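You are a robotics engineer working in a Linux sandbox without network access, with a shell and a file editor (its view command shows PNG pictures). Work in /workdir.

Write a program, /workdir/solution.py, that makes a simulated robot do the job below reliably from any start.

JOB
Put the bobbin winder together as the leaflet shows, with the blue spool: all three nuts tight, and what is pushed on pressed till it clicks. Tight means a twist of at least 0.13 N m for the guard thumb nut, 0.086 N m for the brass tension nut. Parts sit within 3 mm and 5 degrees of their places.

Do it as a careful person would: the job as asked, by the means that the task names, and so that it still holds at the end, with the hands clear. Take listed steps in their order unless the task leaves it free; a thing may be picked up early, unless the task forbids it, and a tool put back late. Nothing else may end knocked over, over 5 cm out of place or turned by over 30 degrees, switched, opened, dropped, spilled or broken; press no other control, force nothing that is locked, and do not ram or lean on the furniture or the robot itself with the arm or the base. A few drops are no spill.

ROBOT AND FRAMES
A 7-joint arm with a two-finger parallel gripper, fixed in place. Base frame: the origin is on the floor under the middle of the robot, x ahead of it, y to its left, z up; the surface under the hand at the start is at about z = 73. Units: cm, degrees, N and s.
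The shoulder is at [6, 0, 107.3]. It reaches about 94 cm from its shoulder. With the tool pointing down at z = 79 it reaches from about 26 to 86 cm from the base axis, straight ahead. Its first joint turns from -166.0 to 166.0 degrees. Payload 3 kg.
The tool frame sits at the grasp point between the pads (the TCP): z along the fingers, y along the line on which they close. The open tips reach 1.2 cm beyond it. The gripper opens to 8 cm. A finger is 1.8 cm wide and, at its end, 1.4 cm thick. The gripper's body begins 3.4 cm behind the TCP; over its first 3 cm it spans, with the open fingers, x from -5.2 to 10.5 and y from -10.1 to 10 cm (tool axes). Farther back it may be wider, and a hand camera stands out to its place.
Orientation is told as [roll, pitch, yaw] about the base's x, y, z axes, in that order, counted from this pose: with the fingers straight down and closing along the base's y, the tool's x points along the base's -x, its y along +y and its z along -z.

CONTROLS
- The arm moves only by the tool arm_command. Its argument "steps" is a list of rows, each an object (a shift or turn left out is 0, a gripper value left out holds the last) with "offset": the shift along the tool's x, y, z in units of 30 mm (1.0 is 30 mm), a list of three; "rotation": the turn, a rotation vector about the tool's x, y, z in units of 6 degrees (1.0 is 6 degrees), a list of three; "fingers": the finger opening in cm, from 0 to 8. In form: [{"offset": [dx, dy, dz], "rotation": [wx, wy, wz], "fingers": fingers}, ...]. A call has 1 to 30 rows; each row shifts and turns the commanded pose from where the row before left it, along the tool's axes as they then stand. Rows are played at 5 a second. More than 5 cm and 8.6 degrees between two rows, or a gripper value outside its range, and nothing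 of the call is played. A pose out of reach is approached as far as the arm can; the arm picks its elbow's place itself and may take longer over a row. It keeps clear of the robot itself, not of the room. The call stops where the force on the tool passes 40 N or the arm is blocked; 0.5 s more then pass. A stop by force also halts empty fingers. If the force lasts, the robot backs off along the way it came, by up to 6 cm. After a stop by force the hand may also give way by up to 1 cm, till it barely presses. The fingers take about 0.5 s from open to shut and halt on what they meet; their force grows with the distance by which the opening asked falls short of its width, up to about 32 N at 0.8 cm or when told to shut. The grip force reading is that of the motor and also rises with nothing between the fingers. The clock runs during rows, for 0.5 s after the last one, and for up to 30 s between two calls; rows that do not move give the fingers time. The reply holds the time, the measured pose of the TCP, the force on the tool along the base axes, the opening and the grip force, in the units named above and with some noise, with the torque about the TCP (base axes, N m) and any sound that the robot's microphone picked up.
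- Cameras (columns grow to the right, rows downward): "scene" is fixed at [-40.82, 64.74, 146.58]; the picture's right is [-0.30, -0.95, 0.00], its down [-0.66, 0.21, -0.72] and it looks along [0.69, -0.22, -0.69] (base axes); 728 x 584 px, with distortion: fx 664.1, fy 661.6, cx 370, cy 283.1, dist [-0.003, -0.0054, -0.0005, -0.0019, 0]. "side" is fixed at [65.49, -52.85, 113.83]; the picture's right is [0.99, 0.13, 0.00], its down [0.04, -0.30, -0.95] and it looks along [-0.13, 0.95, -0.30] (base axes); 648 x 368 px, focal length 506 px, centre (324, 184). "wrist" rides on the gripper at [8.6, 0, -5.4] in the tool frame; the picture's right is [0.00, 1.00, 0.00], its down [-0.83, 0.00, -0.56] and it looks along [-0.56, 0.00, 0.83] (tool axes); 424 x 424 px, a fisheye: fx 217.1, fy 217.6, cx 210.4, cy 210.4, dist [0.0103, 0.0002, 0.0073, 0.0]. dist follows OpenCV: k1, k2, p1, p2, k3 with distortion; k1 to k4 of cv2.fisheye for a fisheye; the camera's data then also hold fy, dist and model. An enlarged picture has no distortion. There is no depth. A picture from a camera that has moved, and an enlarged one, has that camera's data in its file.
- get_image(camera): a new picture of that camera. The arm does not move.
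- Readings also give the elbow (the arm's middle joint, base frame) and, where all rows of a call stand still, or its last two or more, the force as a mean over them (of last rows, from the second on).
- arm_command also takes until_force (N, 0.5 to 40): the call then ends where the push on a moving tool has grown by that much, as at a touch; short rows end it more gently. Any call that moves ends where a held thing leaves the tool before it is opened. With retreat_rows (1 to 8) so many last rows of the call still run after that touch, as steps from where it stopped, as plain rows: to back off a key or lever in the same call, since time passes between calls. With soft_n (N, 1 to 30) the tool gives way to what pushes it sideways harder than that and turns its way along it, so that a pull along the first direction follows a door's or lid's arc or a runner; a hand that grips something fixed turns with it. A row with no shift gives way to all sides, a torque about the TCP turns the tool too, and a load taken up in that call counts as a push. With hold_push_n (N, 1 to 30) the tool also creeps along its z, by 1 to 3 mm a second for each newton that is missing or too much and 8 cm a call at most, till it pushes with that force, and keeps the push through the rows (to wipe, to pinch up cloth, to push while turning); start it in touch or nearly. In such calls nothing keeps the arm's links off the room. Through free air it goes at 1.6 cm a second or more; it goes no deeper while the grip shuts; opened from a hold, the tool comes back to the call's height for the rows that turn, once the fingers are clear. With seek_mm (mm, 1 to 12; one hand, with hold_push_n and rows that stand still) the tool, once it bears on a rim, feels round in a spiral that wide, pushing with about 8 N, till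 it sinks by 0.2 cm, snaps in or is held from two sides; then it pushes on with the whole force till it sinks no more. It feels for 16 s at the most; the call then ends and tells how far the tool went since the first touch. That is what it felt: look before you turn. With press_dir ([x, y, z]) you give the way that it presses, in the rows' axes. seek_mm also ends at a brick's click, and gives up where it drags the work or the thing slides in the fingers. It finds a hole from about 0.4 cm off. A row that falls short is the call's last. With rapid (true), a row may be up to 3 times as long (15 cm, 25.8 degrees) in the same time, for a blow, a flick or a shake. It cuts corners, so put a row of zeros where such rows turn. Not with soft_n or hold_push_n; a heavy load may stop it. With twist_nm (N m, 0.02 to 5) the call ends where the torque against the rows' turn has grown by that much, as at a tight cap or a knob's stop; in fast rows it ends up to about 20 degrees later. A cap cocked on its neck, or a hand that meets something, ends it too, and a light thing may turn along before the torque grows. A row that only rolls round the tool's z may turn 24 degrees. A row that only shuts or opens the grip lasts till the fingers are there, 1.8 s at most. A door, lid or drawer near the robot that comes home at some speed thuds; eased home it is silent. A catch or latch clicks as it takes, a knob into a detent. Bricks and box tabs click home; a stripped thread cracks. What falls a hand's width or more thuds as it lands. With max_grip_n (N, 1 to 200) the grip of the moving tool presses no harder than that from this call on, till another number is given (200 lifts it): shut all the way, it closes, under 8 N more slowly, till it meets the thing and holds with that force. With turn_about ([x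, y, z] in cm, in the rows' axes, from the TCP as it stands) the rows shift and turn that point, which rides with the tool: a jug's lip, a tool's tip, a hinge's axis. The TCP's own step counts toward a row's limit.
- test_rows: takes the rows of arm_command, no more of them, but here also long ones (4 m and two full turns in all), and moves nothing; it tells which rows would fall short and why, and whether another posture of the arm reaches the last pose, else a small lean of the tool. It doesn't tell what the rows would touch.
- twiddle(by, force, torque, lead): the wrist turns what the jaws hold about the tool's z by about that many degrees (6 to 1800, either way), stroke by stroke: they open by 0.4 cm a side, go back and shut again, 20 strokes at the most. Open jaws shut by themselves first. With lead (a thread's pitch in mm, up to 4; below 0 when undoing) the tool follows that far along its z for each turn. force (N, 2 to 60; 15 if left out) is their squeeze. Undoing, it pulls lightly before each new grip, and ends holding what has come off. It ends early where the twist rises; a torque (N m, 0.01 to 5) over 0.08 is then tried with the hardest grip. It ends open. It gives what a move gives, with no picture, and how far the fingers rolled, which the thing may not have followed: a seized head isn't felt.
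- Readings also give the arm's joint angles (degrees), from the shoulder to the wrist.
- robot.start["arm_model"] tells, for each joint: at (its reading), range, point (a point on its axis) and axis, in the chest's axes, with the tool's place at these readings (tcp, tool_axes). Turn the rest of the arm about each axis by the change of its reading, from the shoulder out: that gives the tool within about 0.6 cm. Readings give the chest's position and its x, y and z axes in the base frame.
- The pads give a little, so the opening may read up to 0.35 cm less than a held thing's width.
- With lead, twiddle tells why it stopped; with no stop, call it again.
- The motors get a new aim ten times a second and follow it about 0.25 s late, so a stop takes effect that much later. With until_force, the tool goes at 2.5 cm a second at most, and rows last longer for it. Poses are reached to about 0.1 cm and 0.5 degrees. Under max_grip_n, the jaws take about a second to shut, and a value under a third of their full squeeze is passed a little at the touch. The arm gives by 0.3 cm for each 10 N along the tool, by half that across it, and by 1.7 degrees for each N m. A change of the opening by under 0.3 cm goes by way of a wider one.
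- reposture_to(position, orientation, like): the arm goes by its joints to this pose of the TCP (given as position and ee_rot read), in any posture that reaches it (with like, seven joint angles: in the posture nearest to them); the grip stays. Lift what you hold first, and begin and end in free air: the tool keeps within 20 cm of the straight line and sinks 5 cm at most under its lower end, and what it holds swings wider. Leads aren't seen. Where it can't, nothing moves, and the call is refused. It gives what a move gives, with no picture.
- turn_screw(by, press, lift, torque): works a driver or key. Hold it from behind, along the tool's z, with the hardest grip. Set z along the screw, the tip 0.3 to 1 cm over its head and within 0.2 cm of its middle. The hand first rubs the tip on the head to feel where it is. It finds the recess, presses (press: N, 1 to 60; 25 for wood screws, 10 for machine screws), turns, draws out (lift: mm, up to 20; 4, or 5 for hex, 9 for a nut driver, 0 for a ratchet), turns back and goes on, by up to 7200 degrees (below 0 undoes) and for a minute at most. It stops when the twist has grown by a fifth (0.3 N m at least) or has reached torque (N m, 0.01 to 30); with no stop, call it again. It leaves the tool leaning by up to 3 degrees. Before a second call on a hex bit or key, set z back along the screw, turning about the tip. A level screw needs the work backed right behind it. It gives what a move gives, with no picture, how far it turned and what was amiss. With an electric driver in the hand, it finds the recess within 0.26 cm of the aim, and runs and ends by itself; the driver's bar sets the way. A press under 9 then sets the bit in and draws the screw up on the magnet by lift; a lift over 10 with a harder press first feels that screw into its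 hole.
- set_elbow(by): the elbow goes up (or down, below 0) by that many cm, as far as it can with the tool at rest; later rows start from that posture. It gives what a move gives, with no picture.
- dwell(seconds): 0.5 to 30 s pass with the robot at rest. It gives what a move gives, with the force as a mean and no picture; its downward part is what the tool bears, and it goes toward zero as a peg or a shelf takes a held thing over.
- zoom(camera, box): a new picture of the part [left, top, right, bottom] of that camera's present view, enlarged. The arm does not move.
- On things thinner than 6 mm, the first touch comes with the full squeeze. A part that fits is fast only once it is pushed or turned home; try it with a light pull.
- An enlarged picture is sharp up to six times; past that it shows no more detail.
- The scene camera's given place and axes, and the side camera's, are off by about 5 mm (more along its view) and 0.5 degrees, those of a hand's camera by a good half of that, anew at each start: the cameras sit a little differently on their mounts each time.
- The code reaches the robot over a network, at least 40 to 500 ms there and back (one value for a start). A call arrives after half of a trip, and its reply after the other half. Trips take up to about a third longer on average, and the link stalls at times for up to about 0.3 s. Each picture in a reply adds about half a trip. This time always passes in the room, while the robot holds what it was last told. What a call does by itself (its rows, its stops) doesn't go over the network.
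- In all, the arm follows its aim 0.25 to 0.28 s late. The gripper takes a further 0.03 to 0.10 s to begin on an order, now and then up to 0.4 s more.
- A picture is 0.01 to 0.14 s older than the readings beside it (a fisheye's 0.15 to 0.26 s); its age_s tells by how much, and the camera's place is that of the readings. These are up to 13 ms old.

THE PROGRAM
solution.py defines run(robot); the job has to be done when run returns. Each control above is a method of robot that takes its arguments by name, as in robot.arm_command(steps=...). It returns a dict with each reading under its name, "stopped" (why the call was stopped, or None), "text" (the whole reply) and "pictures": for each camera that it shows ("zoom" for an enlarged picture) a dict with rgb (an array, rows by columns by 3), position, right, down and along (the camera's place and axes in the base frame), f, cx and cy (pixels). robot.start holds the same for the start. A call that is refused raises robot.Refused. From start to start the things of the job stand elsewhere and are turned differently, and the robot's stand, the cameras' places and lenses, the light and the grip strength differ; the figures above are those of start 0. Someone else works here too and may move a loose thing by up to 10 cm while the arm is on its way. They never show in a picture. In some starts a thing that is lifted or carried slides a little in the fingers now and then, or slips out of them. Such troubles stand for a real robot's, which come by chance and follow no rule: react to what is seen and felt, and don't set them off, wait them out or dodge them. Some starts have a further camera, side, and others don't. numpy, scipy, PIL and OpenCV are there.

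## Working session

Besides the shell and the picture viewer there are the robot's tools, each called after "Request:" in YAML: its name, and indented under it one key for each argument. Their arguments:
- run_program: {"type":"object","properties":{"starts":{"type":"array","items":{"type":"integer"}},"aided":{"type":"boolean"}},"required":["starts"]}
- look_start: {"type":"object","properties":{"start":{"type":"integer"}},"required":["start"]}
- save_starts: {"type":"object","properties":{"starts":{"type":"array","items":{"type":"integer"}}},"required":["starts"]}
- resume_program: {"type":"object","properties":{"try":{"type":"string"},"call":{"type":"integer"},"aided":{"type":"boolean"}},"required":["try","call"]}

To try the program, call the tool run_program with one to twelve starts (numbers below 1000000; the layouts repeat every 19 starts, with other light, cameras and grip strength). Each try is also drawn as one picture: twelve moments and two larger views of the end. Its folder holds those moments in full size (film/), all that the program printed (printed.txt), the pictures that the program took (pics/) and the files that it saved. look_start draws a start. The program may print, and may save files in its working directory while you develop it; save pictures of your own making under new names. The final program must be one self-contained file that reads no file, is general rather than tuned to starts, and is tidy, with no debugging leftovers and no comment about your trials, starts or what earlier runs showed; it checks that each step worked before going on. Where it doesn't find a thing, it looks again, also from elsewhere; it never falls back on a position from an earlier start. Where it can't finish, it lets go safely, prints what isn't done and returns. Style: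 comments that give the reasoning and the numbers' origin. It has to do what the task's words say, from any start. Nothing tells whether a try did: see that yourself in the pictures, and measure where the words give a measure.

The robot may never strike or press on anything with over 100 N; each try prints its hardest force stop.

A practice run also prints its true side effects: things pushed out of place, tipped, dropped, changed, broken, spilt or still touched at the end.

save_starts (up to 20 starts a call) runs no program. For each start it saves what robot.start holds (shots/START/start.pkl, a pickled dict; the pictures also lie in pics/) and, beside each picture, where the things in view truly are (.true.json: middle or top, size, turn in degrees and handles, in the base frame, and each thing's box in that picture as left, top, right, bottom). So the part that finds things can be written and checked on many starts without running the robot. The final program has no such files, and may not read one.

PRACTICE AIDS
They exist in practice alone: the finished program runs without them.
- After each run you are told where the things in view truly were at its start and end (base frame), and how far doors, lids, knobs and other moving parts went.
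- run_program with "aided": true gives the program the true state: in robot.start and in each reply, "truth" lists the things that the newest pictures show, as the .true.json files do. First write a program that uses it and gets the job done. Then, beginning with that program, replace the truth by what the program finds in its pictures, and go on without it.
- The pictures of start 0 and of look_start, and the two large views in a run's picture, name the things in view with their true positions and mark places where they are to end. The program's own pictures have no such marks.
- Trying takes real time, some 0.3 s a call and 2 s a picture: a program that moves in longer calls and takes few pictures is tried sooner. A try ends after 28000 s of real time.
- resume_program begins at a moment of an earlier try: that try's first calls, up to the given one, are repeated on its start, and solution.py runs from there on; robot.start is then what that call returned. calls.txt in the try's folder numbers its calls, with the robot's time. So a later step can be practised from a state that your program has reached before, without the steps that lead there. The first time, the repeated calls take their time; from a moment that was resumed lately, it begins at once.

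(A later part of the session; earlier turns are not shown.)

```bash
cd /workdir; cat dev/show.py; python3 dev/digest.py 023_start35 | cut -c1-200 | grep -v MEASURE | sed -n '12,200p' | grep -v "lies otherwise" | head -90; grep -n "look" runs/023_start35/log.txt | awk -F'#' '{print $2}' | awk '$1>200 && $1<300' | cut -c1-40 | tr '\n' ';'
```

```text
# usage: show.py RUN n1 n2 ... -> /tmp/a.png
import sys,pickle,cv2,numpy as np
from PIL import Image
ims=[]
for a in sys.argv[2:]:
    d=pickle.load(open('/workdir/runs/%s/v/%04d.pkl'%(sys.argv[1],int(a)),'rb'));im=cv2.imdecode(d['rgb'],1);im=cv2.resize(im,(424,424))
    cv2.putText(im,a+' '+d['tag'],(4,16),0,.55,(255,255,0),1);ims.append(im)
while len(ims)>3 and len(ims)%3: ims.append(0*ims[0])
Image.fromarray(np.vstack([np.hstack(ims[i:i+3]) for i in range(0,len(ims),3)])).save('/tmp/a.png')
       GUIDE [ 0.01 -0.02  0.  ] 0.39 237
       SEAT wheel guard [-0.04 -0.05  1.31] 0.33 0.46
       STUCK the wheel guard is not down on its seat
       RECOGNISE 0.54 [38.18 44.96 78.6 ] tilt 12.1 yaw 124.2
       BODY [-0.   -0.01  0.  ] 1.31 0.42 175
       GUIDE [ 0.02 -0.    0.  ] 0.38 246
       HOLD wheel guard [-0.21  0.03  0.2 ] [ 7.31 -1.63  0.01] 0.46
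       THREAD the wheel guard sits otherwise in the fingers than it should
       BODY [ 0.04 -0.06 -0.  ] 0.04 0.37 87
       GUIDE [0.03 0.02 0.  ] 0.37 107
       HOLD wheel guard [ 0.29  0.03 -0.48] [-10.06 -18.92  -2.73] 0.46
       THREAD the wheel guard sits otherwise in the fingers than it should
       THREAD the wheel guard cannot be brought to its place as it is held
       STUCK the wheel guard cannot be brought to its place as it is held
       MOVE wheel guard [43.68 56.65 73.11] tilt 0.4 yaw 145.0 r 68.04 (0.0, 1.9) (True, (235), 0, 5, 0, 28) [57.21 30.41 73.93] tilt 0.4 yaw 120.0
       RECOGNISE 0.72 [43.3  56.82 73.12] tilt 0.5 yaw 144.9
       BODY [ 0.07 -0.07  0.  ] -0.98 0.41 187
       GUIDE [-0.01  0.    0.  ] 0.36 247
       SEAT wheel guard [-0.    0.01  1.7 ] 0.96 0.39
       STUCK the wheel guard is not on its pin
       NOTE close wheel guard [38.12 44.78 77.88] tilt 2.0 yaw -55.0 [0.47, 0.24]
       RECOGNISE 0.82 [37.79 44.99 78.55] tilt 21.5 yaw -57.3
       MOVE wheel guard [37.79 44.99 78.55] tilt 21.5 yaw -57.3 r 55.09 (0.0, 1.9) (False, (-147), 0, -2.5, 0, 0) [57.22 30.41 73.91] tilt 0.0 yaw -83.1
       RECOGNISE 0.82 [57.76 30.63 73.92] tilt 0.2 yaw -66.8
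       BODY [-0.23  0.13  0.  ] 0.36 0.61 122
       GUIDE [-0.18  0.07  0.  ] 0.69 222
   [3 thumb nut call 476] TIGHTEN [-0.04, 0.01, 0.03, -0.01, -0.02, 0.01, 0.01, 0.03, -0.01, 0.0]
       TIGHTEN [0.0, 0.03, 0.0, 0.0, 0.0, 0.0, -0.02, 0.01, -0.04, 0.06]
       TIGHTEN [0.0, -0.01, 0.0, 0.03, 0.03, 0.0, 0.04, 0.03, 0.06, 0.07, 0.02, 0.04, 0.03, 0.02, 0.01, 0.05]
       TIGHTEN [-0.03, 0.07, 0.04, 0.03, 0.02, 0.05, 0.16, 0.14, 0.17, 0.19, 0.22, 0.18, 0.14, 0.13, 0.15, 0.11]
       SEAT thumb nut [ 0.01 -0.03 -0.02] -0.0 0.33
       STUCK the thumb nut is not on its pin
       NOTE close thumb nut [35.01 48.81 79.27] tilt 0.5 yaw -53.3 [0.8, 0.43]
       STUCK the hand did not get through (stopped in row 2: the force on the tool changed by as much as was asked; the commanded pose now lies on the row's line, as far along as the tool got)
       #649 t=1228 F [0.1, -0.2, -0.4] gap 0.0 15.9 ['stops so far: 1, the hardest at 40 N', 'stopped in row 4: the held thing left the tool; the commanded pose is now the measured one']
       NOTE close thumb nut [34.87 49.03 79.08] tilt 1.7 yaw -52.9 [0.33, 0.21]
       RECOGNISE 0.0 None
       STUCK the thumb nut is not where it was
       NOTE close thumb nut [34.94 48.98 79.15] tilt 2.0 yaw -53.0 [0.32, 0.19]
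       RECOGNISE 0.0 None
       STUCK the thumb nut is not where it was
       NOTE close thumb nut [34.98 48.92 79.13] tilt 2.9 yaw -54.3 [0.32, 0.21]
       RECOGNISE 0.0 None
       STUCK the thumb nut is not where it was
       NOTE close thumb nut [34.91 48.93 79.25] tilt 0.7 yaw -53.4 [0.3, 0.2]
       RECOGNISE 0.0 None
       STUCK the thumb nut is not where it was
       NOTE close thumb nut [34.96 48.9  79.14] tilt 3.3 yaw -53.5 [0.3, 0.23]
       RECOGNISE 0.0 None
       STUCK the thumb nut is not where it was
       NOTE close thumb nut [34.92 48.97 79.14] tilt 0.9 yaw -53.4 [0.34, 0.21]
       RECOGNISE 0.0 None
       STUCK the thumb nut is not where it was
       NOTE close thumb nut [34.88 48.89 80.19] tilt 18.5 yaw -53.4 [0.34, 0.23]
       RECOGNISE 0.0 None
       STUCK the thumb nut is not where it was
       NOTE close thumb nut [34.94 48.92 79.21] tilt 0.1 yaw -53.3 [0.32, 0.23]
       RECOGNISE 0.0 None
       STUCK the thumb nut is not where it was
       NOTE close thumb nut [34.92 48.97 79.23] tilt 0.8 yaw -53.2 [0.32, 0.21]
       RECOGNISE 0.0 None
       STUCK the thumb nut is not where it was
       NOTE close thumb nut [34.93 48.92 79.22] tilt 1.0 yaw -53.4 [0.29, 0.22]
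       RECOGNISE 0.0 None
       STUCK the thumb nut is not where it was
       NOTE close thumb nut [34.97 48.91 79.23] tilt 2.6 yaw -53.3 [0.33, 0.19]
       RECOGNISE 0.0 None
       STUCK the thumb nut is not where it was
       NOTE close thumb nut [34.95 48.86 79.14] tilt 3.9 yaw -53.3 [0.31, 0.2]
       RECOGNISE 0.0 None
       STUCK the thumb nut is not where it was
       NOTE FAILED STEP thumb nut the thumb nut is not where it was
   [4 thumb nut call 966] #980 t=2042 F [0.7, -0.6, 0.3] gap 3.61 0.1 ['heard: thud', 'stops so far: 1, the hardest at 40 N']
       NOTE injected drop thumb nut [64.77 27.33 85.11] body frame [35.15 14.07  7.8 ] gap 0.04
       BODY [ 0.29 -0.01 -0.  ] -1.29 0.38 451
       GUIDE [-0.08  0.01 -0.  ] 0.38 43
       SEEK gap 1.96 20.6 ['mean force: [-0.29, -0.4, 2.54]', 'the tool went since the first touch: [0.14, -0.03, -1.05]', 'stops so far: 1, the hardest at 40 N', 'stopped in row 2: it sank and bears 
       STUCK the nut does not get tight
       BODY [0.07 0.02 0.  ] 0.99 0.44 464
       HOLD thumb nut [-0.2  -0.13  0.15] [-1.49 -0.3   0.  ] 0.62
       SEEK gap 2.09 21.6 ['mean force: [-0.13, -1.0, 2.53]', 'the tool went since the first touch: [0.0, -0.13, -1.08]', 'stops so far: 1, the hardest at 40 N', 'stopped in row 2: it sank and bears a
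       TIGHTEN [0.04, 0.0, 0.0, 0.02, -0.01, 0.02, 0.02, 0.01, 0.01, 0.0]
       STUCK the nut does not get tight
       BODY [ 0.05  0.13 -0.  ] 0.81 0.46 456
       HOLD thumb nut [-0.22 -0.13  0.15] [-1.12 -0.13 -0.  ] 0.68
       SEEK gap 2.09 21.3 ['mean force: [0.05, -0.41, 2.77]', 'the tool went since the first touch: [-0.14, -0.27, -1.1]', 'stops so far: 1, the hardest at 40 N', 'stopped in row 2: it sank and bears 
       STUCK the nut does not get tight
       BODY [0.05 0.12 0.  ] 0.96 0.44 458
       SEEK gap 1.96 21.1 ['mean force: [0.11, -0.41, 2.82]', 'the tool went since the first touch: [-0.07, -0.34, -1.08]', 'stops so far: 1, the hardest at 40 N', 'stopped in row 2: it sank and bears
       STUCK the nut does not get tight
213 look find [61.51 43.2  73.11] 15.0;215 look find [61.51 43.2  73.11] 15.0;217 look seed [61.81 42.9  74.11] 5.01;219 look seed [63.61 33.3  74.11] 5.35;221 look seed [41.49 45.66 77.81] 3.5;225 look pick [62.01 42.88 75.05] 4.13;228 look pick [61.96 43.04 75.06] 4.13;236 look body [38.61 43.86 77.51] 9.0;238 look guide [38.54 44.   78.58] 2.5;239 look hold [38.54 44.07 84.03] 3.73;246 look seat [38.54 43.98 79.46] 4.33;250 look pick [20.37 36.25 73.73] 2.17;253 look pick [20.38 36.31 73.71] 2.17;261 look body [36.42 46.88 77.51] 9.0;263 look guide [36.33 46.9  78.14] 2.5;264 look hold [36.43 46.87 81.07] 1.77;271 look seat [36.28 46.93 78.11] 2.37;275 look pick [56.65 30.65 74.76] 8.0;278 look pick [56.67 30.61 74.86] 8.0;286 look body [37.88 44.8  77.31] 9.0;288 look guide [37.97 44.81 80.91] 7.0;289 look hold [37.98 44.84 85.4 ] 7.6;297 look seat [37.98 44.79 78.26] 8.2;
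```

```bash
cd /workdir; python3 dev/show.py 023_start35 246 271 286 288 297 $(grep "look seat" runs/023_start35/log.txt | sed -n '5,8p' | sed 's/.*#\([0-9]*\) .*/\1/')
```

```text
(no output)
```

View /tmp/a.png

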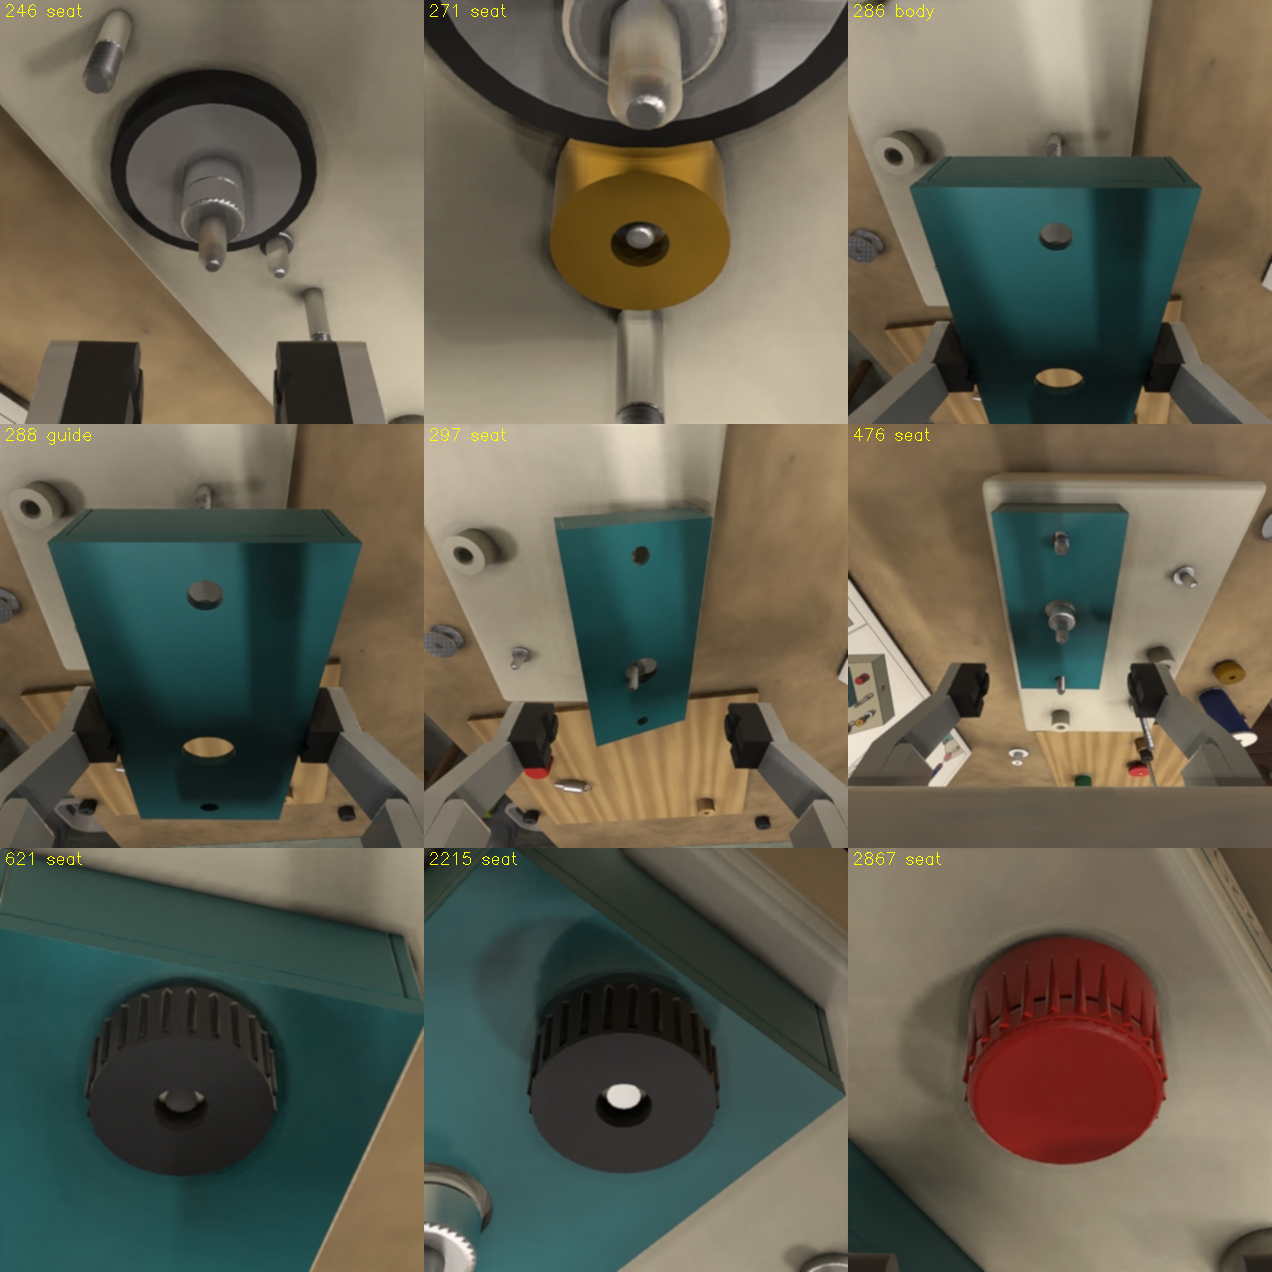

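```bash
cd /workdir; for s in 34 6; do python3 dev/digest.py 023_start$s | cut -c1-190 | grep -v "^ *MEASURE" ; done
```

```text
== 023_start34
   [1 motor pulley call 110] NOTE injected drop motor pulley [48.35 56.98 84.32] body frame [2.38 3.   7.06] gap 0.01
       NOTE close motor pulley [48.46 56.86 77.38] tilt 2.4 yaw -51.4 [0.31, 0.16]
       STUCK the motor pulley did not click
       MOVE motor pulley [48.37 56.87 78.64] tilt 180.0 yaw 128.2 r 70.92 (0.0, 1.2) (True, (225), -45, 0, 0, 0) [54.19 34.83 75.04] tilt 99.0 yaw 180.0
       MOVE motor pulley [54.15 34.94 74.76] tilt 90.1 yaw 89.5 r 59.49 (0.0, 1.2) (True, (-90), 15, 0, 0, 0) [55.02 34.83 74.26] tilt 23.5 yaw 0.0
   [3 thumb nut call 278] TIGHTEN [0.05, 0.02, 0.08, 0.2, 0.12, 0.0, -0.09, 0.23, 0.14, 0.13, 0.04, 0.38, 0.36]
   [4 thumb nut call 368] NOTE injected drop thumb nut [59.63 24.3  82.56] body frame [35.03 -8.35  5.3 ] gap 0.0
   [5 guide post call 473] NOTE injected drop guide post [41.23 53.93 85.49] body frame [ 0.42 -4.51  8.23] gap 0.0
       NOTE close guide post [41.34 53.81 78.52] tilt 14.5 yaw -46.4 [0.26, 0.16]
       STUCK there is no way to take the guide post as it lies
       STUCK there is no way to take the guide post as it lies
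       MOVE guide post [23.1  66.98 74.48] tilt 90.6 yaw -166.4 r 69.13 (1.25, 3.5) (True, (12), -45, 0, 0, -40) [37.69 49.58 73.69] tilt 90.6 yaw 148.5
       RECOGNISE 0.36 [21.72 65.24 73.78] tilt 0.0 yaw 169.8
       STUCK the guide post lies otherwise than it seemed to
       MOVE guide post [21.72 65.24 73.78] tilt 0.0 yaw 169.8 r 67.11 (1.25, 3.5) (False, (240), -25, 0, 0, 0) [41.29 53.88 77.31] tilt 0.0 yaw -51.9
       RECOGNISE 0.0 None
       STUCK the guide post is not where it was
       STUCK there is no way to take the guide post as it lies
       MOVE guide post [45.49 55.07 77.84] tilt 89.0 yaw 42.2 r 67.77 (1.25, 3.5) (True, (224), -35, 0, 0, 60) [38.75 48.06 73.63] tilt 89.0 yaw 100.6
       STUCK the fingers missed the guide post
       NOTE close guide post [41.29 53.78 78.59] tilt 16.1 yaw -57.4 [0.36, 0.11]
       MOVE guide post [45.12 55.53 77.84] tilt 89.7 yaw 53.9 r 67.93 (1.25, 3.5) (True, (234), 0, 0, 0, 40) [38.54 48.66 73.65] tilt 89.7 yaw 116.9
       STUCK the guide post cannot be brought to its place as it is held
       NOTE close guide post [41.3  53.78 78.39] tilt 13.7 yaw -57.3 [0.21, 0.16]
       MOVE guide post [36.7  48.88 73.65] tilt 89.8 yaw 157.4 r 57.72 (1.25, 3.5) (False, (-202), -62, 0, 0, 0) [41.29 53.88 77.31] tilt 0.0 yaw -51.9
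       HOLD guide post [-0.33  0.03  0.3 ] [0.13 1.75 0.24] 0.63
       #687 t=1591 F [0.1, 0.2, 0.4] gap 1.14 42.0 ['heard: pop']
       NOTE close guide post [41.32 53.7  77.33] tilt 0.0 yaw -52.3 [0.85, 0.66]
       NOTE post off by -0.39
   [6 speed knob call 705] MOVE speed knob [66.34 13.01 73.65] tilt 25.2 yaw 88.8 r 61.72 (0.0, 1.75) (False, (-129), -25, 0, 0, 0) [63.29 17.87 73.86] tilt 0.0 yaw -90.4
   [7 bobbin call 751] MOVE bobbin [64.45 43.97 73.8 ] tilt 26.5 yaw 94.1 r 73.15 (0.0, 1.1) (False, (138), 25, 0, 0, 0) [60.43 40.5  73.86] tilt 0.0 yaw -71.1
   [8 tension disc call 798] HOLD tension disc [-0.07  0.02 -0.06] [-4.26  0.09 -0.01] 0.93
   [10 spring call 850] NOTE injected drop spring [31.   51.44 85.06] body frame [ -4.12 -13.99   7.8 ] gap 0.0
   [11 brass nut call 906] MOVE brass nut [26.64 82.72 73.81] tilt 0.4 yaw 89.8 r 85.25 (0.3, 1.3) (False, (30), -45, 0, 0, 0) [16.57 64.49 73.86] tilt 0.0 yaw -26.9
       HOLD brass nut [-0.12  0.04 -0.05] [ 0.68 -3.5   0.68] 0.89
   [12 spool pin call 1009] NOTE injected drop spool pin [33.85 65.69 88.86] body frame [-13.57  -2.92  11.6 ] gap 0.0
       NOTE close spool pin [41.44 65.3  77.41] tilt 1.2 yaw -51.8 [0.35, 0.29]
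       MOVE spool pin [26.72 64.68 74.97] tilt 95.5 yaw 97.8 r 67.92 (2.2, 8.9) (True, (97), 0, 0, 0, -40) [28.39 60.56 74.22] tilt 95.5 yaw -6.3
       STUCK the fingers missed the spool pin
       MOVE spool pin [25.94 62.66 75.  ] tilt 95.9 yaw 108.3 r 65.75 (2.2, 8.9) (True, (108), 0, 0, 0, -40) [28.39 60.56 74.28] tilt 95.9 yaw -6.3
       STUCK the fingers missed the spool pin
       MOVE spool pin [25.32 63.12 75.02] tilt 96.1 yaw 104.6 r 66.01 (2.2, 8.9) (True, (104), 0, 0, 0, -40) [28.39 60.56 74.31] tilt 96.1 yaw -6.4
       STUCK the fingers missed the spool pin
       MOVE spool pin [24.63 65.64 74.99] tilt 95.9 yaw 86.7 r 68.24 (2.2, 8.9) (True, (-93), -15, 0, 0, 0) [29.55 60.27 74.28] tilt 95.9 yaw -111.3
       MOVE spool pin [28.63 60.43 74.06] tilt 94.7 yaw -16.7 r 64.53 (2.2, 8.9) (False, (-16), 62, 0, 0, 0) [41.64 65.38 77.36] tilt 0.0 yaw -51.8
       BODY [-0.09  0.04  0.  ] -0.84 0.48 843
       GUIDE [0.06 0.   0.  ] 0.13 138
       HOLD spool pin [-0.14  0.06  0.1 ] [ 0.3   6.52 -0.56] 0.73
       RECOGNISE 0.24 [40.2  67.82 77.36] tilt 1.1 yaw -55.3
       STUCK the spool pin is not where it was
       NOTE close spool pin [41.68 65.46 78.22] tilt 15.2 yaw -52.8 [0.32, 0.14]
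       STUCK there is no way to take the spool pin as it lies
       NOTE close spool pin [41.72 65.43 78.19] tilt 14.3 yaw -53.4 [0.31, 0.17]
       STUCK there is no way to take the spool pin as it lies
       NOTE close spool pin [41.64 65.46 78.14] tilt 14.7 yaw -52.0 [0.32, 0.15]
       MOVE spool pin [41.24 68.99 77.81] tilt 75.4 yaw -72.9 r 77.47 (2.2, 8.9) (False, (-72), 62, 0, 0, 0) [41.67 65.46 77.36] tilt 0.0 yaw -52.6
       RECOGNISE 0.46 [40.93 69.16 78.26] tilt 94.0 yaw -57.3
       STUCK the spool pin lies otherwise than it seemed to
       MOVE spool pin [40.93 69.16 78.26] tilt 94.0 yaw -57.3 r 77.48 (2.2, 8.9) (True, (-237), 0, 0, 0, 0) [29.56 60.29 74.09] tilt 94.0 yaw -111.3
       RECOGNISE 0.51 [41.13 68.73 77.62] tilt 65.8 yaw -79.6
       STUCK the spool pin lies otherwise than it seemed to
       MOVE spool pin [41.13 68.73 77.62] tilt 65.8 yaw -79.6 r 77.19 (2.2, 8.9) (False, (-79), 62, 0, 0, 0) [41.67 65.46 77.36] tilt 0.0 yaw -52.6
       RECOGNISE 0.43 [41.79 69.43 82.61] tilt 124.9 yaw -58.5
       STUCK the spool pin lies otherwise than it seemed to
       NOTE nudge spool pin [41.79 69.43 82.61] tilt 124.9 yaw -58.5 from [39.69 71.36 78.61] tilt 180.0 yaw -97.6 by [-0.53 -3.96  0.  ]
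       STUCK there is no way to take the spool pin as it lies
       NOTE close spool pin [41.73 65.51 78.14] tilt 14.7 yaw -56.4 [0.3, 0.27]
       NOTE nudge spool pin [30.38 64.28 74.93] tilt 94.8 yaw 131.8 from [29.29 62.48 75.22] tilt 180.0 yaw 142.4 by [2.44 3.17 0.  ]
       STUCK there is no way to take the spool pin as it lies
       NOTE FAILED STEP spool pin there is no way to take the spool pin as it lies
   end: 12 spool pin call 1009 | #1359 t=3109 FAILED spool pin there is no way to take the spool pin as it lies
Stopped because there is no way to take the spool pin as it lies. Not fitted: spool pin, felt pad, blue spool, spool cap.
== 023_start6
   [0 drive wheel call 82] NOTE injected drop drive wheel [47.66 28.21 84.99] body frame [  8.67 -14.13   7.8 ] gap 0.0
   [1 motor pulley call 135] NOTE injected drop motor pulley [57.57 39.33 84.99] body frame [6.91 0.67 7.8 ] gap 0.0
       NOTE close motor pulley [56.37 44.13 77.38] tilt 0.2 yaw -48.4 [0.28, 0.23]
   [2 wheel guard call 189] NOTE injected drop wheel guard [63.98 34.63 85.43] body frame [14.64  2.35  8.24] gap 0.01
       BODY [ 0.01  0.02 -0.  ] -0.63 0.7 88
   [3 thumb nut call 239] STUCK the thumb nut lies otherwise than it seemed to
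       STUCK there is no way to take the thumb nut as it lies
       STUCK there is no way to take the thumb nut as it lies
       STUCK the thumb nut lies otherwise than it seemed to
       STUCK there is no way to take the thumb nut as it lies
       NOTE injected drop thumb nut [54.78 46.06 84.99] body frame [-0.02  3.02  7.8 ] gap 0.0
       NOTE close thumb nut [54.73 46.08 79.01] tilt 1.7 yaw -48.5 [0.36, 0.2]
       TIGHTEN [0.01, 0.1, 0.17, 0.05, 0.1, -0.04, 0.1, 0.14, 0.18, 0.37]
   [4 thumb nut call 399] NOTE injected drop thumb nut [59.   13.13 82.49] body frame [ 27.42 -15.73   5.3 ] gap 0.0
   [5 guide post call 548] MOVE guide post [75.32  6.88 74.38] tilt 90.0 yaw -174.7 r 69.66 (1.25, 3.5) (False, (185), 62, 0, 0, 0) [49.49 40.63 77.24] tilt 0.0 yaw -48.3
       BODY [0.05 0.26 0.  ] -0.28 0.82 680
       NOTE close guide post [49.45 40.74 77.26] tilt 0.0 yaw 128.8 [0.83, 0.74]
       NOTE post off by -2.63
       NOTE close guide post [49.44 40.74 77.24] tilt 0.0 yaw 130.9 [0.83, 0.77]
       NOTE post off by -0.55
   [6 speed knob call 614] #628 t=1162 F [0.1, 0.8, 0.4] gap 4.1 0.0 ['heard: thud']
       NOTE injected drop speed knob [73.54  7.91 84.99] body frame [41.06 -8.18  7.8 ] gap 0.01
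   [8 tension disc call 690] HOLD tension disc [ 0.06  0.02 -0.04] [-3.19  6.01  0.01] 0.92
   [9 tension disc call 715] NOTE injected drop tension disc [45.36 45.78 84.4 ] body frame [-5.98 -4.21  7.21] gap 0.0
       NOTE close tension disc [45.37 45.83 78.41] tilt 1.9 yaw -48.8 [0.71, 0.77]
   [11 brass nut call 761] NOTE injected drop brass nut [29.37 48.5  83.54] body frame [-18.59 -14.45   6.35] gap 0.01
       TIGHTEN [0.07, 0.05, 0.08, 0.12, 0.05, -0.08, 0.12, 0.1, 0.28]
   [12 spool pin call 870] NOTE injected drop spool pin [49.13 52.47 89.57] body frame [-8.53  3.02 12.38] gap 0.0
       NOTE close spool pin [48.99 52.35 77.26] tilt 1.6 yaw -48.8 [0.37, 0.28]
       STUCK there is no way to take the spool pin as it lies
       STUCK there is no way to take the spool pin as it lies
       STUCK there is no way to take the spool pin as it lies
       STUCK there is no way to take the spool pin as it lies
       STUCK there is no way to take the spool pin as it lies
       STUCK there is no way to take the spool pin as it lies
       MOVE spool pin [53.58 64.85 74.24] tilt 97.3 yaw 37.8 r 80.43 (2.2, 8.9) (True, (37), -15, 0, 0.5, -60) [20.54 65.49 75.22] tilt 97.3 yaw -12.5
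       RECOGNISE 0.0 None
       STUCK the spool pin is not where it was
       STUCK there is no way to take the spool pin as it lies
       STUCK there is no way to take the spool pin as it lies
       STUCK there is no way to take the spool pin as it lies
       STUCK there is no way to take the spool pin as it lies
       STUCK there is no way to take the spool pin as it lies
       STUCK there is no way to take the spool pin as it lies
       NOTE FAILED STEP spool pin there is no way to take the spool pin as it lies
   end: 12 spool pin call 870 | #1021 t=2023 FAILED spool pin there is no way to take the spool pin as it lies
Stopped because there is no way to take the spool pin as it lies. Not fitted: spool pin, felt pad, blue spool, spool cap.
```

```bash
cd /workdir; cat src/c_vision.py
```

```text
# ----------------------------------------------------------------------------------------------
# Fitting shapes to the edges in the wrist camera's pictures.
# ----------------------------------------------------------------------------------------------

class Lens:
    """The wrist camera on its mount. `error` is how it truly sits, relative to its given place."""

    def __init__(self, picture, tool):
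        self.data = {key: picture[key] for key in ('f', 'fy', 'cx', 'cy', 'dist')}
        self.side = picture['rgb'].shape[0]
        self.given = tool.inverse() * camera_pose(picture)
        self.error = Pose()
        self.wood = np.zeros(2, np.float32)     # the table's tint under this camera's colour cast

    @property
    def mount(self):
        return self.given * self.error

    def box(self, point, half):
        """The zoom box that shows `half` cm round a point given in the camera's frame."""
        angle = np.degrees(np.arcsin(min(half / norm(point), 0.7)))
        rim = np.array([turn(axis * angle) @ point for axis in (-Y, X, Y, -X)])
        rim = rim[:, :2] / np.maximum(rim[:, 2:], 1.0)
        c = self.data
        matrix = np.array([[c['f'], 0, c['cx']], [0, c['fy'], c['cy']], [0, 0, 1]])
        uv = cv2.fisheye.distortPoints(rim[None], matrix, np.asarray(c['dist'], float))[0]
        low = np.clip(np.round([uv[0, 0], uv[1, 1]]), 0, self.side - 24)
        high = np.clip(np.round([uv[2, 0], uv[3, 1]]), low + 24, self.side)
        return [int(v) for v in (*low, *high)]


def camera_pose(picture):
    axes = np.stack([picture['right'], picture['down'], picture['along']], 1)
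    u, _, v = np.linalg.svd(axes)
    return Pose(picture['position'], u @ v)


class View:
    """An enlarged wrist picture, which has no distortion, and where it was taken from."""

    def __init__(self, picture, lens, gap):
        self.rgb, self.lens, self.gap = picture['rgb'], lens, gap
        self.f, self.centre = picture['f'], np.array([picture['cx'], picture['cy']])
        self.given = camera_pose(picture)
        self.tool = self.given * lens.given.inverse()
        self.blockers = []          # (shape, pose) of what is known to stand in the way
        self._placed = None, None

    @property
    def camera(self):
        if self._placed[0] is not self.lens.error:
            self._placed = self.lens.error, self.given * self.lens.error
        return self._placed[1]

    def smooth(self):
        return cv2.GaussianBlur(self.rgb.astype(np.float32), (0, 0), 0.7)

    def tint(self):
        return tints(self.smooth) - self.lens.wood

    def shade(self):
        return self.shade_over(off_wood(self.tint) < 0.08)

    def shade_over(self, ground):
        """The log of each pixel's brightness over that of the ground within 2.5 cm, given the ground's pixels."""
        level, ground = np.log(self.smooth.mean(2) + DARK), np.float32(ground)
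        size = (int(self.scale(self.on_plane(np.array(level.shape) / 2, TABLE)) * 2.5) * 2 + 1,) * 2
        usual = (level * ground).sum() / max(ground.sum(), 1.0)
        return level - (cv2.blur(level * ground, size) + 0.01 * usual) / (cv2.blur(ground, size) + 0.01)

    def foreign(self):
        """From 0 to 1, how plainly each pixel shows something other than wood."""
        return strangeness(off_wood(self.tint), self.shade)

    def foreign_to(self, face):
        """The same for a face of one colour, given the pixels that show it or something on it."""
        off = np.linalg.norm(self.tint - np.median(self.tint[face], axis=0), axis=-1)
        level = self.smooth.mean(2) + DARK
        plain = face & (off < 0.08) & (np.abs(np.log(level / np.median(level[face]))) < 0.5)
        return strangeness(off, self.shade_over(plain))

    def project(self, points):
        q = self.camera.local(points)
        return self.centre + self.f * q[..., :2] / np.maximum(q[..., 2:], 0.1)

    def rays(self, uv):
        q = (np.asarray(uv, float) - self.centre) / self.f
        return np.concatenate([q, np.ones_like(q[..., :1])], -1) @ self.camera.R.T

    def on_plane(self, uv, z):
        rays, eye = self.rays(uv), self.camera.p
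        return eye + rays * (z - eye[2]) / np.minimum(rays[..., 2:], -1e-3)

    def scale(self, point):
        """Pixels to the cm at a point."""
        return self.f / max(self.camera.local(point)[2], 0.1)

    def inside(self, uv, margin=2):
        return ((uv >= margin) & (uv <= np.array(self.rgb.shape[1::-1]) - 1 - margin)).all(-1)

    def blocked(self, points):
        """Which points the fingers or a known thing hide."""
        eye, hidden = self.camera.p, np.zeros(len(points), bool)
        if not len(points):
            return hidden
        middle = points.mean(0)
        ray, spread = eye - middle, np.linalg.norm(points - middle, axis=1).max()
        for shape, pose in [(finger_shape(self.gap), self.tool), *self.blockers]:
            to = pose(shape.middle) - middle
            if norm(to - ray * min(max(to @ ray / (ray @ ray), 0.0), 1.0)) < spread + shape.size:
                hidden |= shape.hides(pose.local(points), pose.local(eye), -0.03)
        return hidden

    def silhouette(self, shape, pose, corner=(0, 0), size=None, zoom=1.0):
        """The mask of the pixels that a shape covers, in the whole picture or in a scaled window of it."""
        mask = np.zeros(size or self.rgb.shape[:2], np.uint8)
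        uv = np.clip((self.project(pose(shape.corners)) - corner + 0.5) * zoom - 0.5, -2000, 2000)
        for hull in np.split(np.int32(uv * 16), shape.splits):
            cv2.fillConvexPoly(mask, cv2.convexHull(hull), 1, shift=4)
        return mask

    def colours(self, uv):
        uv = np.asarray(uv, np.float32).reshape(len(uv), -1, 2)
        return cv2.remap(self.smooth, uv, None, cv2.INTER_LINEAR, borderMode=cv2.BORDER_REPLICATE)

    def outline(self, shape, pose):
        """The shape's visible edge points: in space, in the picture, and their normals there."""
        points, tangents = shape.edges(pose.local(self.camera.p))
        points, tangents = pose(points), tangents @ pose.R.T
        uv = self.project(points)
        along = self.project(points + 0.01 * tangents) - uv
        length = np.linalg.norm(along, axis=1)
        # A line that points at the camera has no direction in the picture.
        keep = self.inside(uv) & (length > 0.002 * self.scale(pose.p))
        keep[keep] = ~self.blocked(points[keep])
        normals = along[keep][:, ::-1] * (1, -1) / length[keep, None]
        return points[keep], uv[keep], normals

    def edge_offsets(self, uv, normals, reach):
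        """For each point, the offset along its normal to the likeliest edge, and that edge's
        strength from 0 to 1."""
        steps = np.arange(-int(np.ceil(reach)) - 2, int(np.ceil(reach)) + 3)
        line = uv[:, None] + steps[:, None] * normals[:, None]
        aside = 1.5 * normals[:, None, ::-1] * (1, -1)
        profile = (self.colours(line - aside) + self.colours(line) + self.colours(line + aside)) / 3
        slope = (profile[:, 2:] - profile[:, :-2]) / 2 / (profile.mean(1, keepdims=True) + DARK)
        contrast = np.linalg.norm(slope @ CONTRAST.T, axis=2)
        before, here, after = contrast[:, :-2], contrast[:, 1:-1], contrast[:, 2:]
        strength = here ** 2 / (here ** 2 + FAINT ** 2) * ((here >= before) & (here > after))
        liking = np.sqrt(here) * strength * np.exp(-0.5 * (steps[2:-2] / reach) ** 2 * 2)
        rows, best = np.arange(len(uv)), liking.argmax(1)
        a, b, c = before[rows, best], here[rows, best], after[rows, best]
        return steps[2:-2][best] + np.clip((a - c) / (2 * (a - 2 * b + c) - 1e-9), -0.5, 0.5), strength[rows, best]


DARK = 10.0         # grey levels added before dividing by brightness, so that grain in the dark isn't an edge
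FAINT = 0.015       # the relative change per pixel of an edge that counts half; wood grain stays below it
# Brightness and two colour differences; colour counts double because shadows hardly change it.
CONTRAST = np.array([[0.33, 0.34, 0.33], [1.4, -1.4, 0.0], [0.0, -1.2, 1.2]], np.float32)


def tints(rgb):
    """Log ratios of red to blue (warmth) and of both to green (purple); shadows leave them alone."""
    r, g, b = np.moveaxis(np.log(rgb + DARK / 2), -1, 0)
    return np.stack([r - b, r + b - 2 * g], -1)


BOARD_TINT = np.array([0.2, -0.07], np.float32)     # the boards' darkest grain, counted from the table's tint


def off_wood(tint):
    """How far tints are from the range between the table's and the boards'."""
    along = np.clip(tint @ BOARD_TINT / (BOARD_TINT @ BOARD_TINT), 0, 1)
    return np.linalg.norm(tint - along[..., None] * BOARD_TINT, axis=-1)


def strangeness(off_tint, shade):
    """Polished steel mirrors the ground's tint, but is much darker or brighter than a shadow or the grain makes it."""
    return np.clip(np.maximum((off_tint - 0.07) / 0.1, (np.abs(shade) - 0.22) / 0.2), 0, 1)


def edge_equations(view, shape, pose, reach):
    """One equation for each edge point: gradient . shift of the point = offset, with a weight."""
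    points, uv, normals = view.outline(shape, pose)
    if not len(points):
        return np.zeros((0, 3)), np.zeros((0, 3)), np.zeros(0), np.zeros(0)
    offsets, strength = view.edge_offsets(uv, normals, reach)
    camera = view.camera
    q = camera.local(points)
    gradient = np.column_stack([normals, -(normals * q[:, :2]).sum(1) / q[:, 2]]) * view.f / q[:, 2:]
    return points, gradient @ camera.R.T, offsets, strength


def robust_step(jacobian, offsets, strength, scale, stiffness, pull):
    """Least squares that shrugs off stray edges; `stiffness` ties the step to `pull`."""
    step = np.zeros(jacobian.shape[1])
    for tolerance in (2 * scale, scale, scale):
        weight = strength / (1 + ((offsets - jacobian @ step) / tolerance) ** 2) ** 2
        weighted = jacobian.T * weight / max(scale, 1.0) ** 2
        step = np.linalg.solve(weighted @ jacobian + np.diag(stiffness), weighted @ offsets + stiffness * pull)
    return step


FREE = (1.0, 1.0, 1.0, 20.0, 20.0, 20.0)        # how far a fit may go: shifts and turns, in base axes
UPRIGHT = (1.0, 1.0, 1.0, 1e-3, 1e-3, 20.0)
RESTING = (1.0, 1.0, 1e-4, 1e-3, 1e-3, 20.0)


def fit(views, shape, pose, freedom=FREE, reach=0.2):
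    """The pose near the given one at which the shape's edges lie on the pictures' edges."""
    start, stiffness = pose, 1 / np.square(freedom)
    pixels = reach * max(view.scale(pose.p) for view in views)
    for width in [*np.geomspace(max(pixels, 2.5), 2.5, 5), 2.0]:
        parts = [edge_equations(view, shape, pose, width) for view in views]
        points, gradient, offsets, strength = (np.concatenate(part) for part in zip(*parts))
        middle = pose(shape.middle)
        jacobian = np.hstack([gradient, np.radians(cross(points - middle, gradient))])
        pull = np.concatenate([start(shape.middle) - middle, turn_vector(start.R @ pose.R.T)])
        step = robust_step(jacobian, offsets, strength, width / 3, stiffness, pull)
        pose = pose.turned(step[3:], middle).shifted(step[:3])
    return pose


def agreement(views, shape, pose):
    """The share of the shape's edges that the pictures bear out, and how many were in sight. An edge
    counts within about a pixel, or within 0.2 mm in a picture that is sharper than the shapes are true."""
    marks = []
    for view in views:
        tolerance = max(1.2, 0.02 * view.scale(pose.p))
        _, _, offsets, strength = edge_equations(view, shape, pose, tolerance / 0.6)
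        marks += list(strength * np.exp(-0.5 * (offsets / tolerance) ** 2))
    return float(sum(marks) / max(len(marks), 1)), len(marks)


def calibrate(views, shape, pose, reaches):
    """Fits an upright shape and the camera's error on its mount together. The views have to differ
    in the hand's turn and lean, since only that tells the one from the other."""
    lens = views[0].lens
    stiffness = 1 / np.square([2, 2, 2, 1e-3, 1e-3, 20, 0.3, 0.3, 0.3, 0.4, 0.4, 0.4])
    for reach in reaches:
        rows = []
        for view in views:
            width = max(reach * view.scale(pose.p), 2.0)
            points, gradient, offsets, strength = edge_equations(view, shape, pose, width)
            camera = view.camera
            jacobian = np.hstack([gradient, np.radians(cross(points - pose.p, gradient)), -gradient @ camera.R,
                                  -np.radians(cross(points - camera.p, gradient)) @ camera.R])
            rows.append((jacobian * 2 / width, offsets * 2 / width, strength))
        pull = np.concatenate([np.zeros(6), -lens.error.p, -turn_vector(lens.error.R)])
        step = robust_step(*(np.concatenate(part) for part in zip(*rows)), 0.7, stiffness, pull)
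        pose = pose.turned(step[3:6]).shifted(step[:3])
        lens.error = lens.error * Pose(step[6:9], turn(step[9:]))
    return pose


def finger_shape(gap, known={}):
    """The two fingers at an opening, in the tool's frame."""
    gap = round(gap, 2)
    if gap not in known:
        # The task's 1.8 cm by 1.4 cm at the end; the thicker part behind it as the side camera shows it.
        steps = [(0.0, 1.45, -0.95, 0.95, 0.9), (1.1, 2.1, -1.7, -0.95, 0.95), (1.3, 2.65, -3.8, -1.7, 1.05)]
        known[gap] = Shape(boxes=[(0, side * (gap + a + b) / 2, z0, z1, half, (b - a) / 2)
                                  for a, b, z0, z1, half in steps for side in (-1, 1)], spacing=1.0)
    return known[gap]
```

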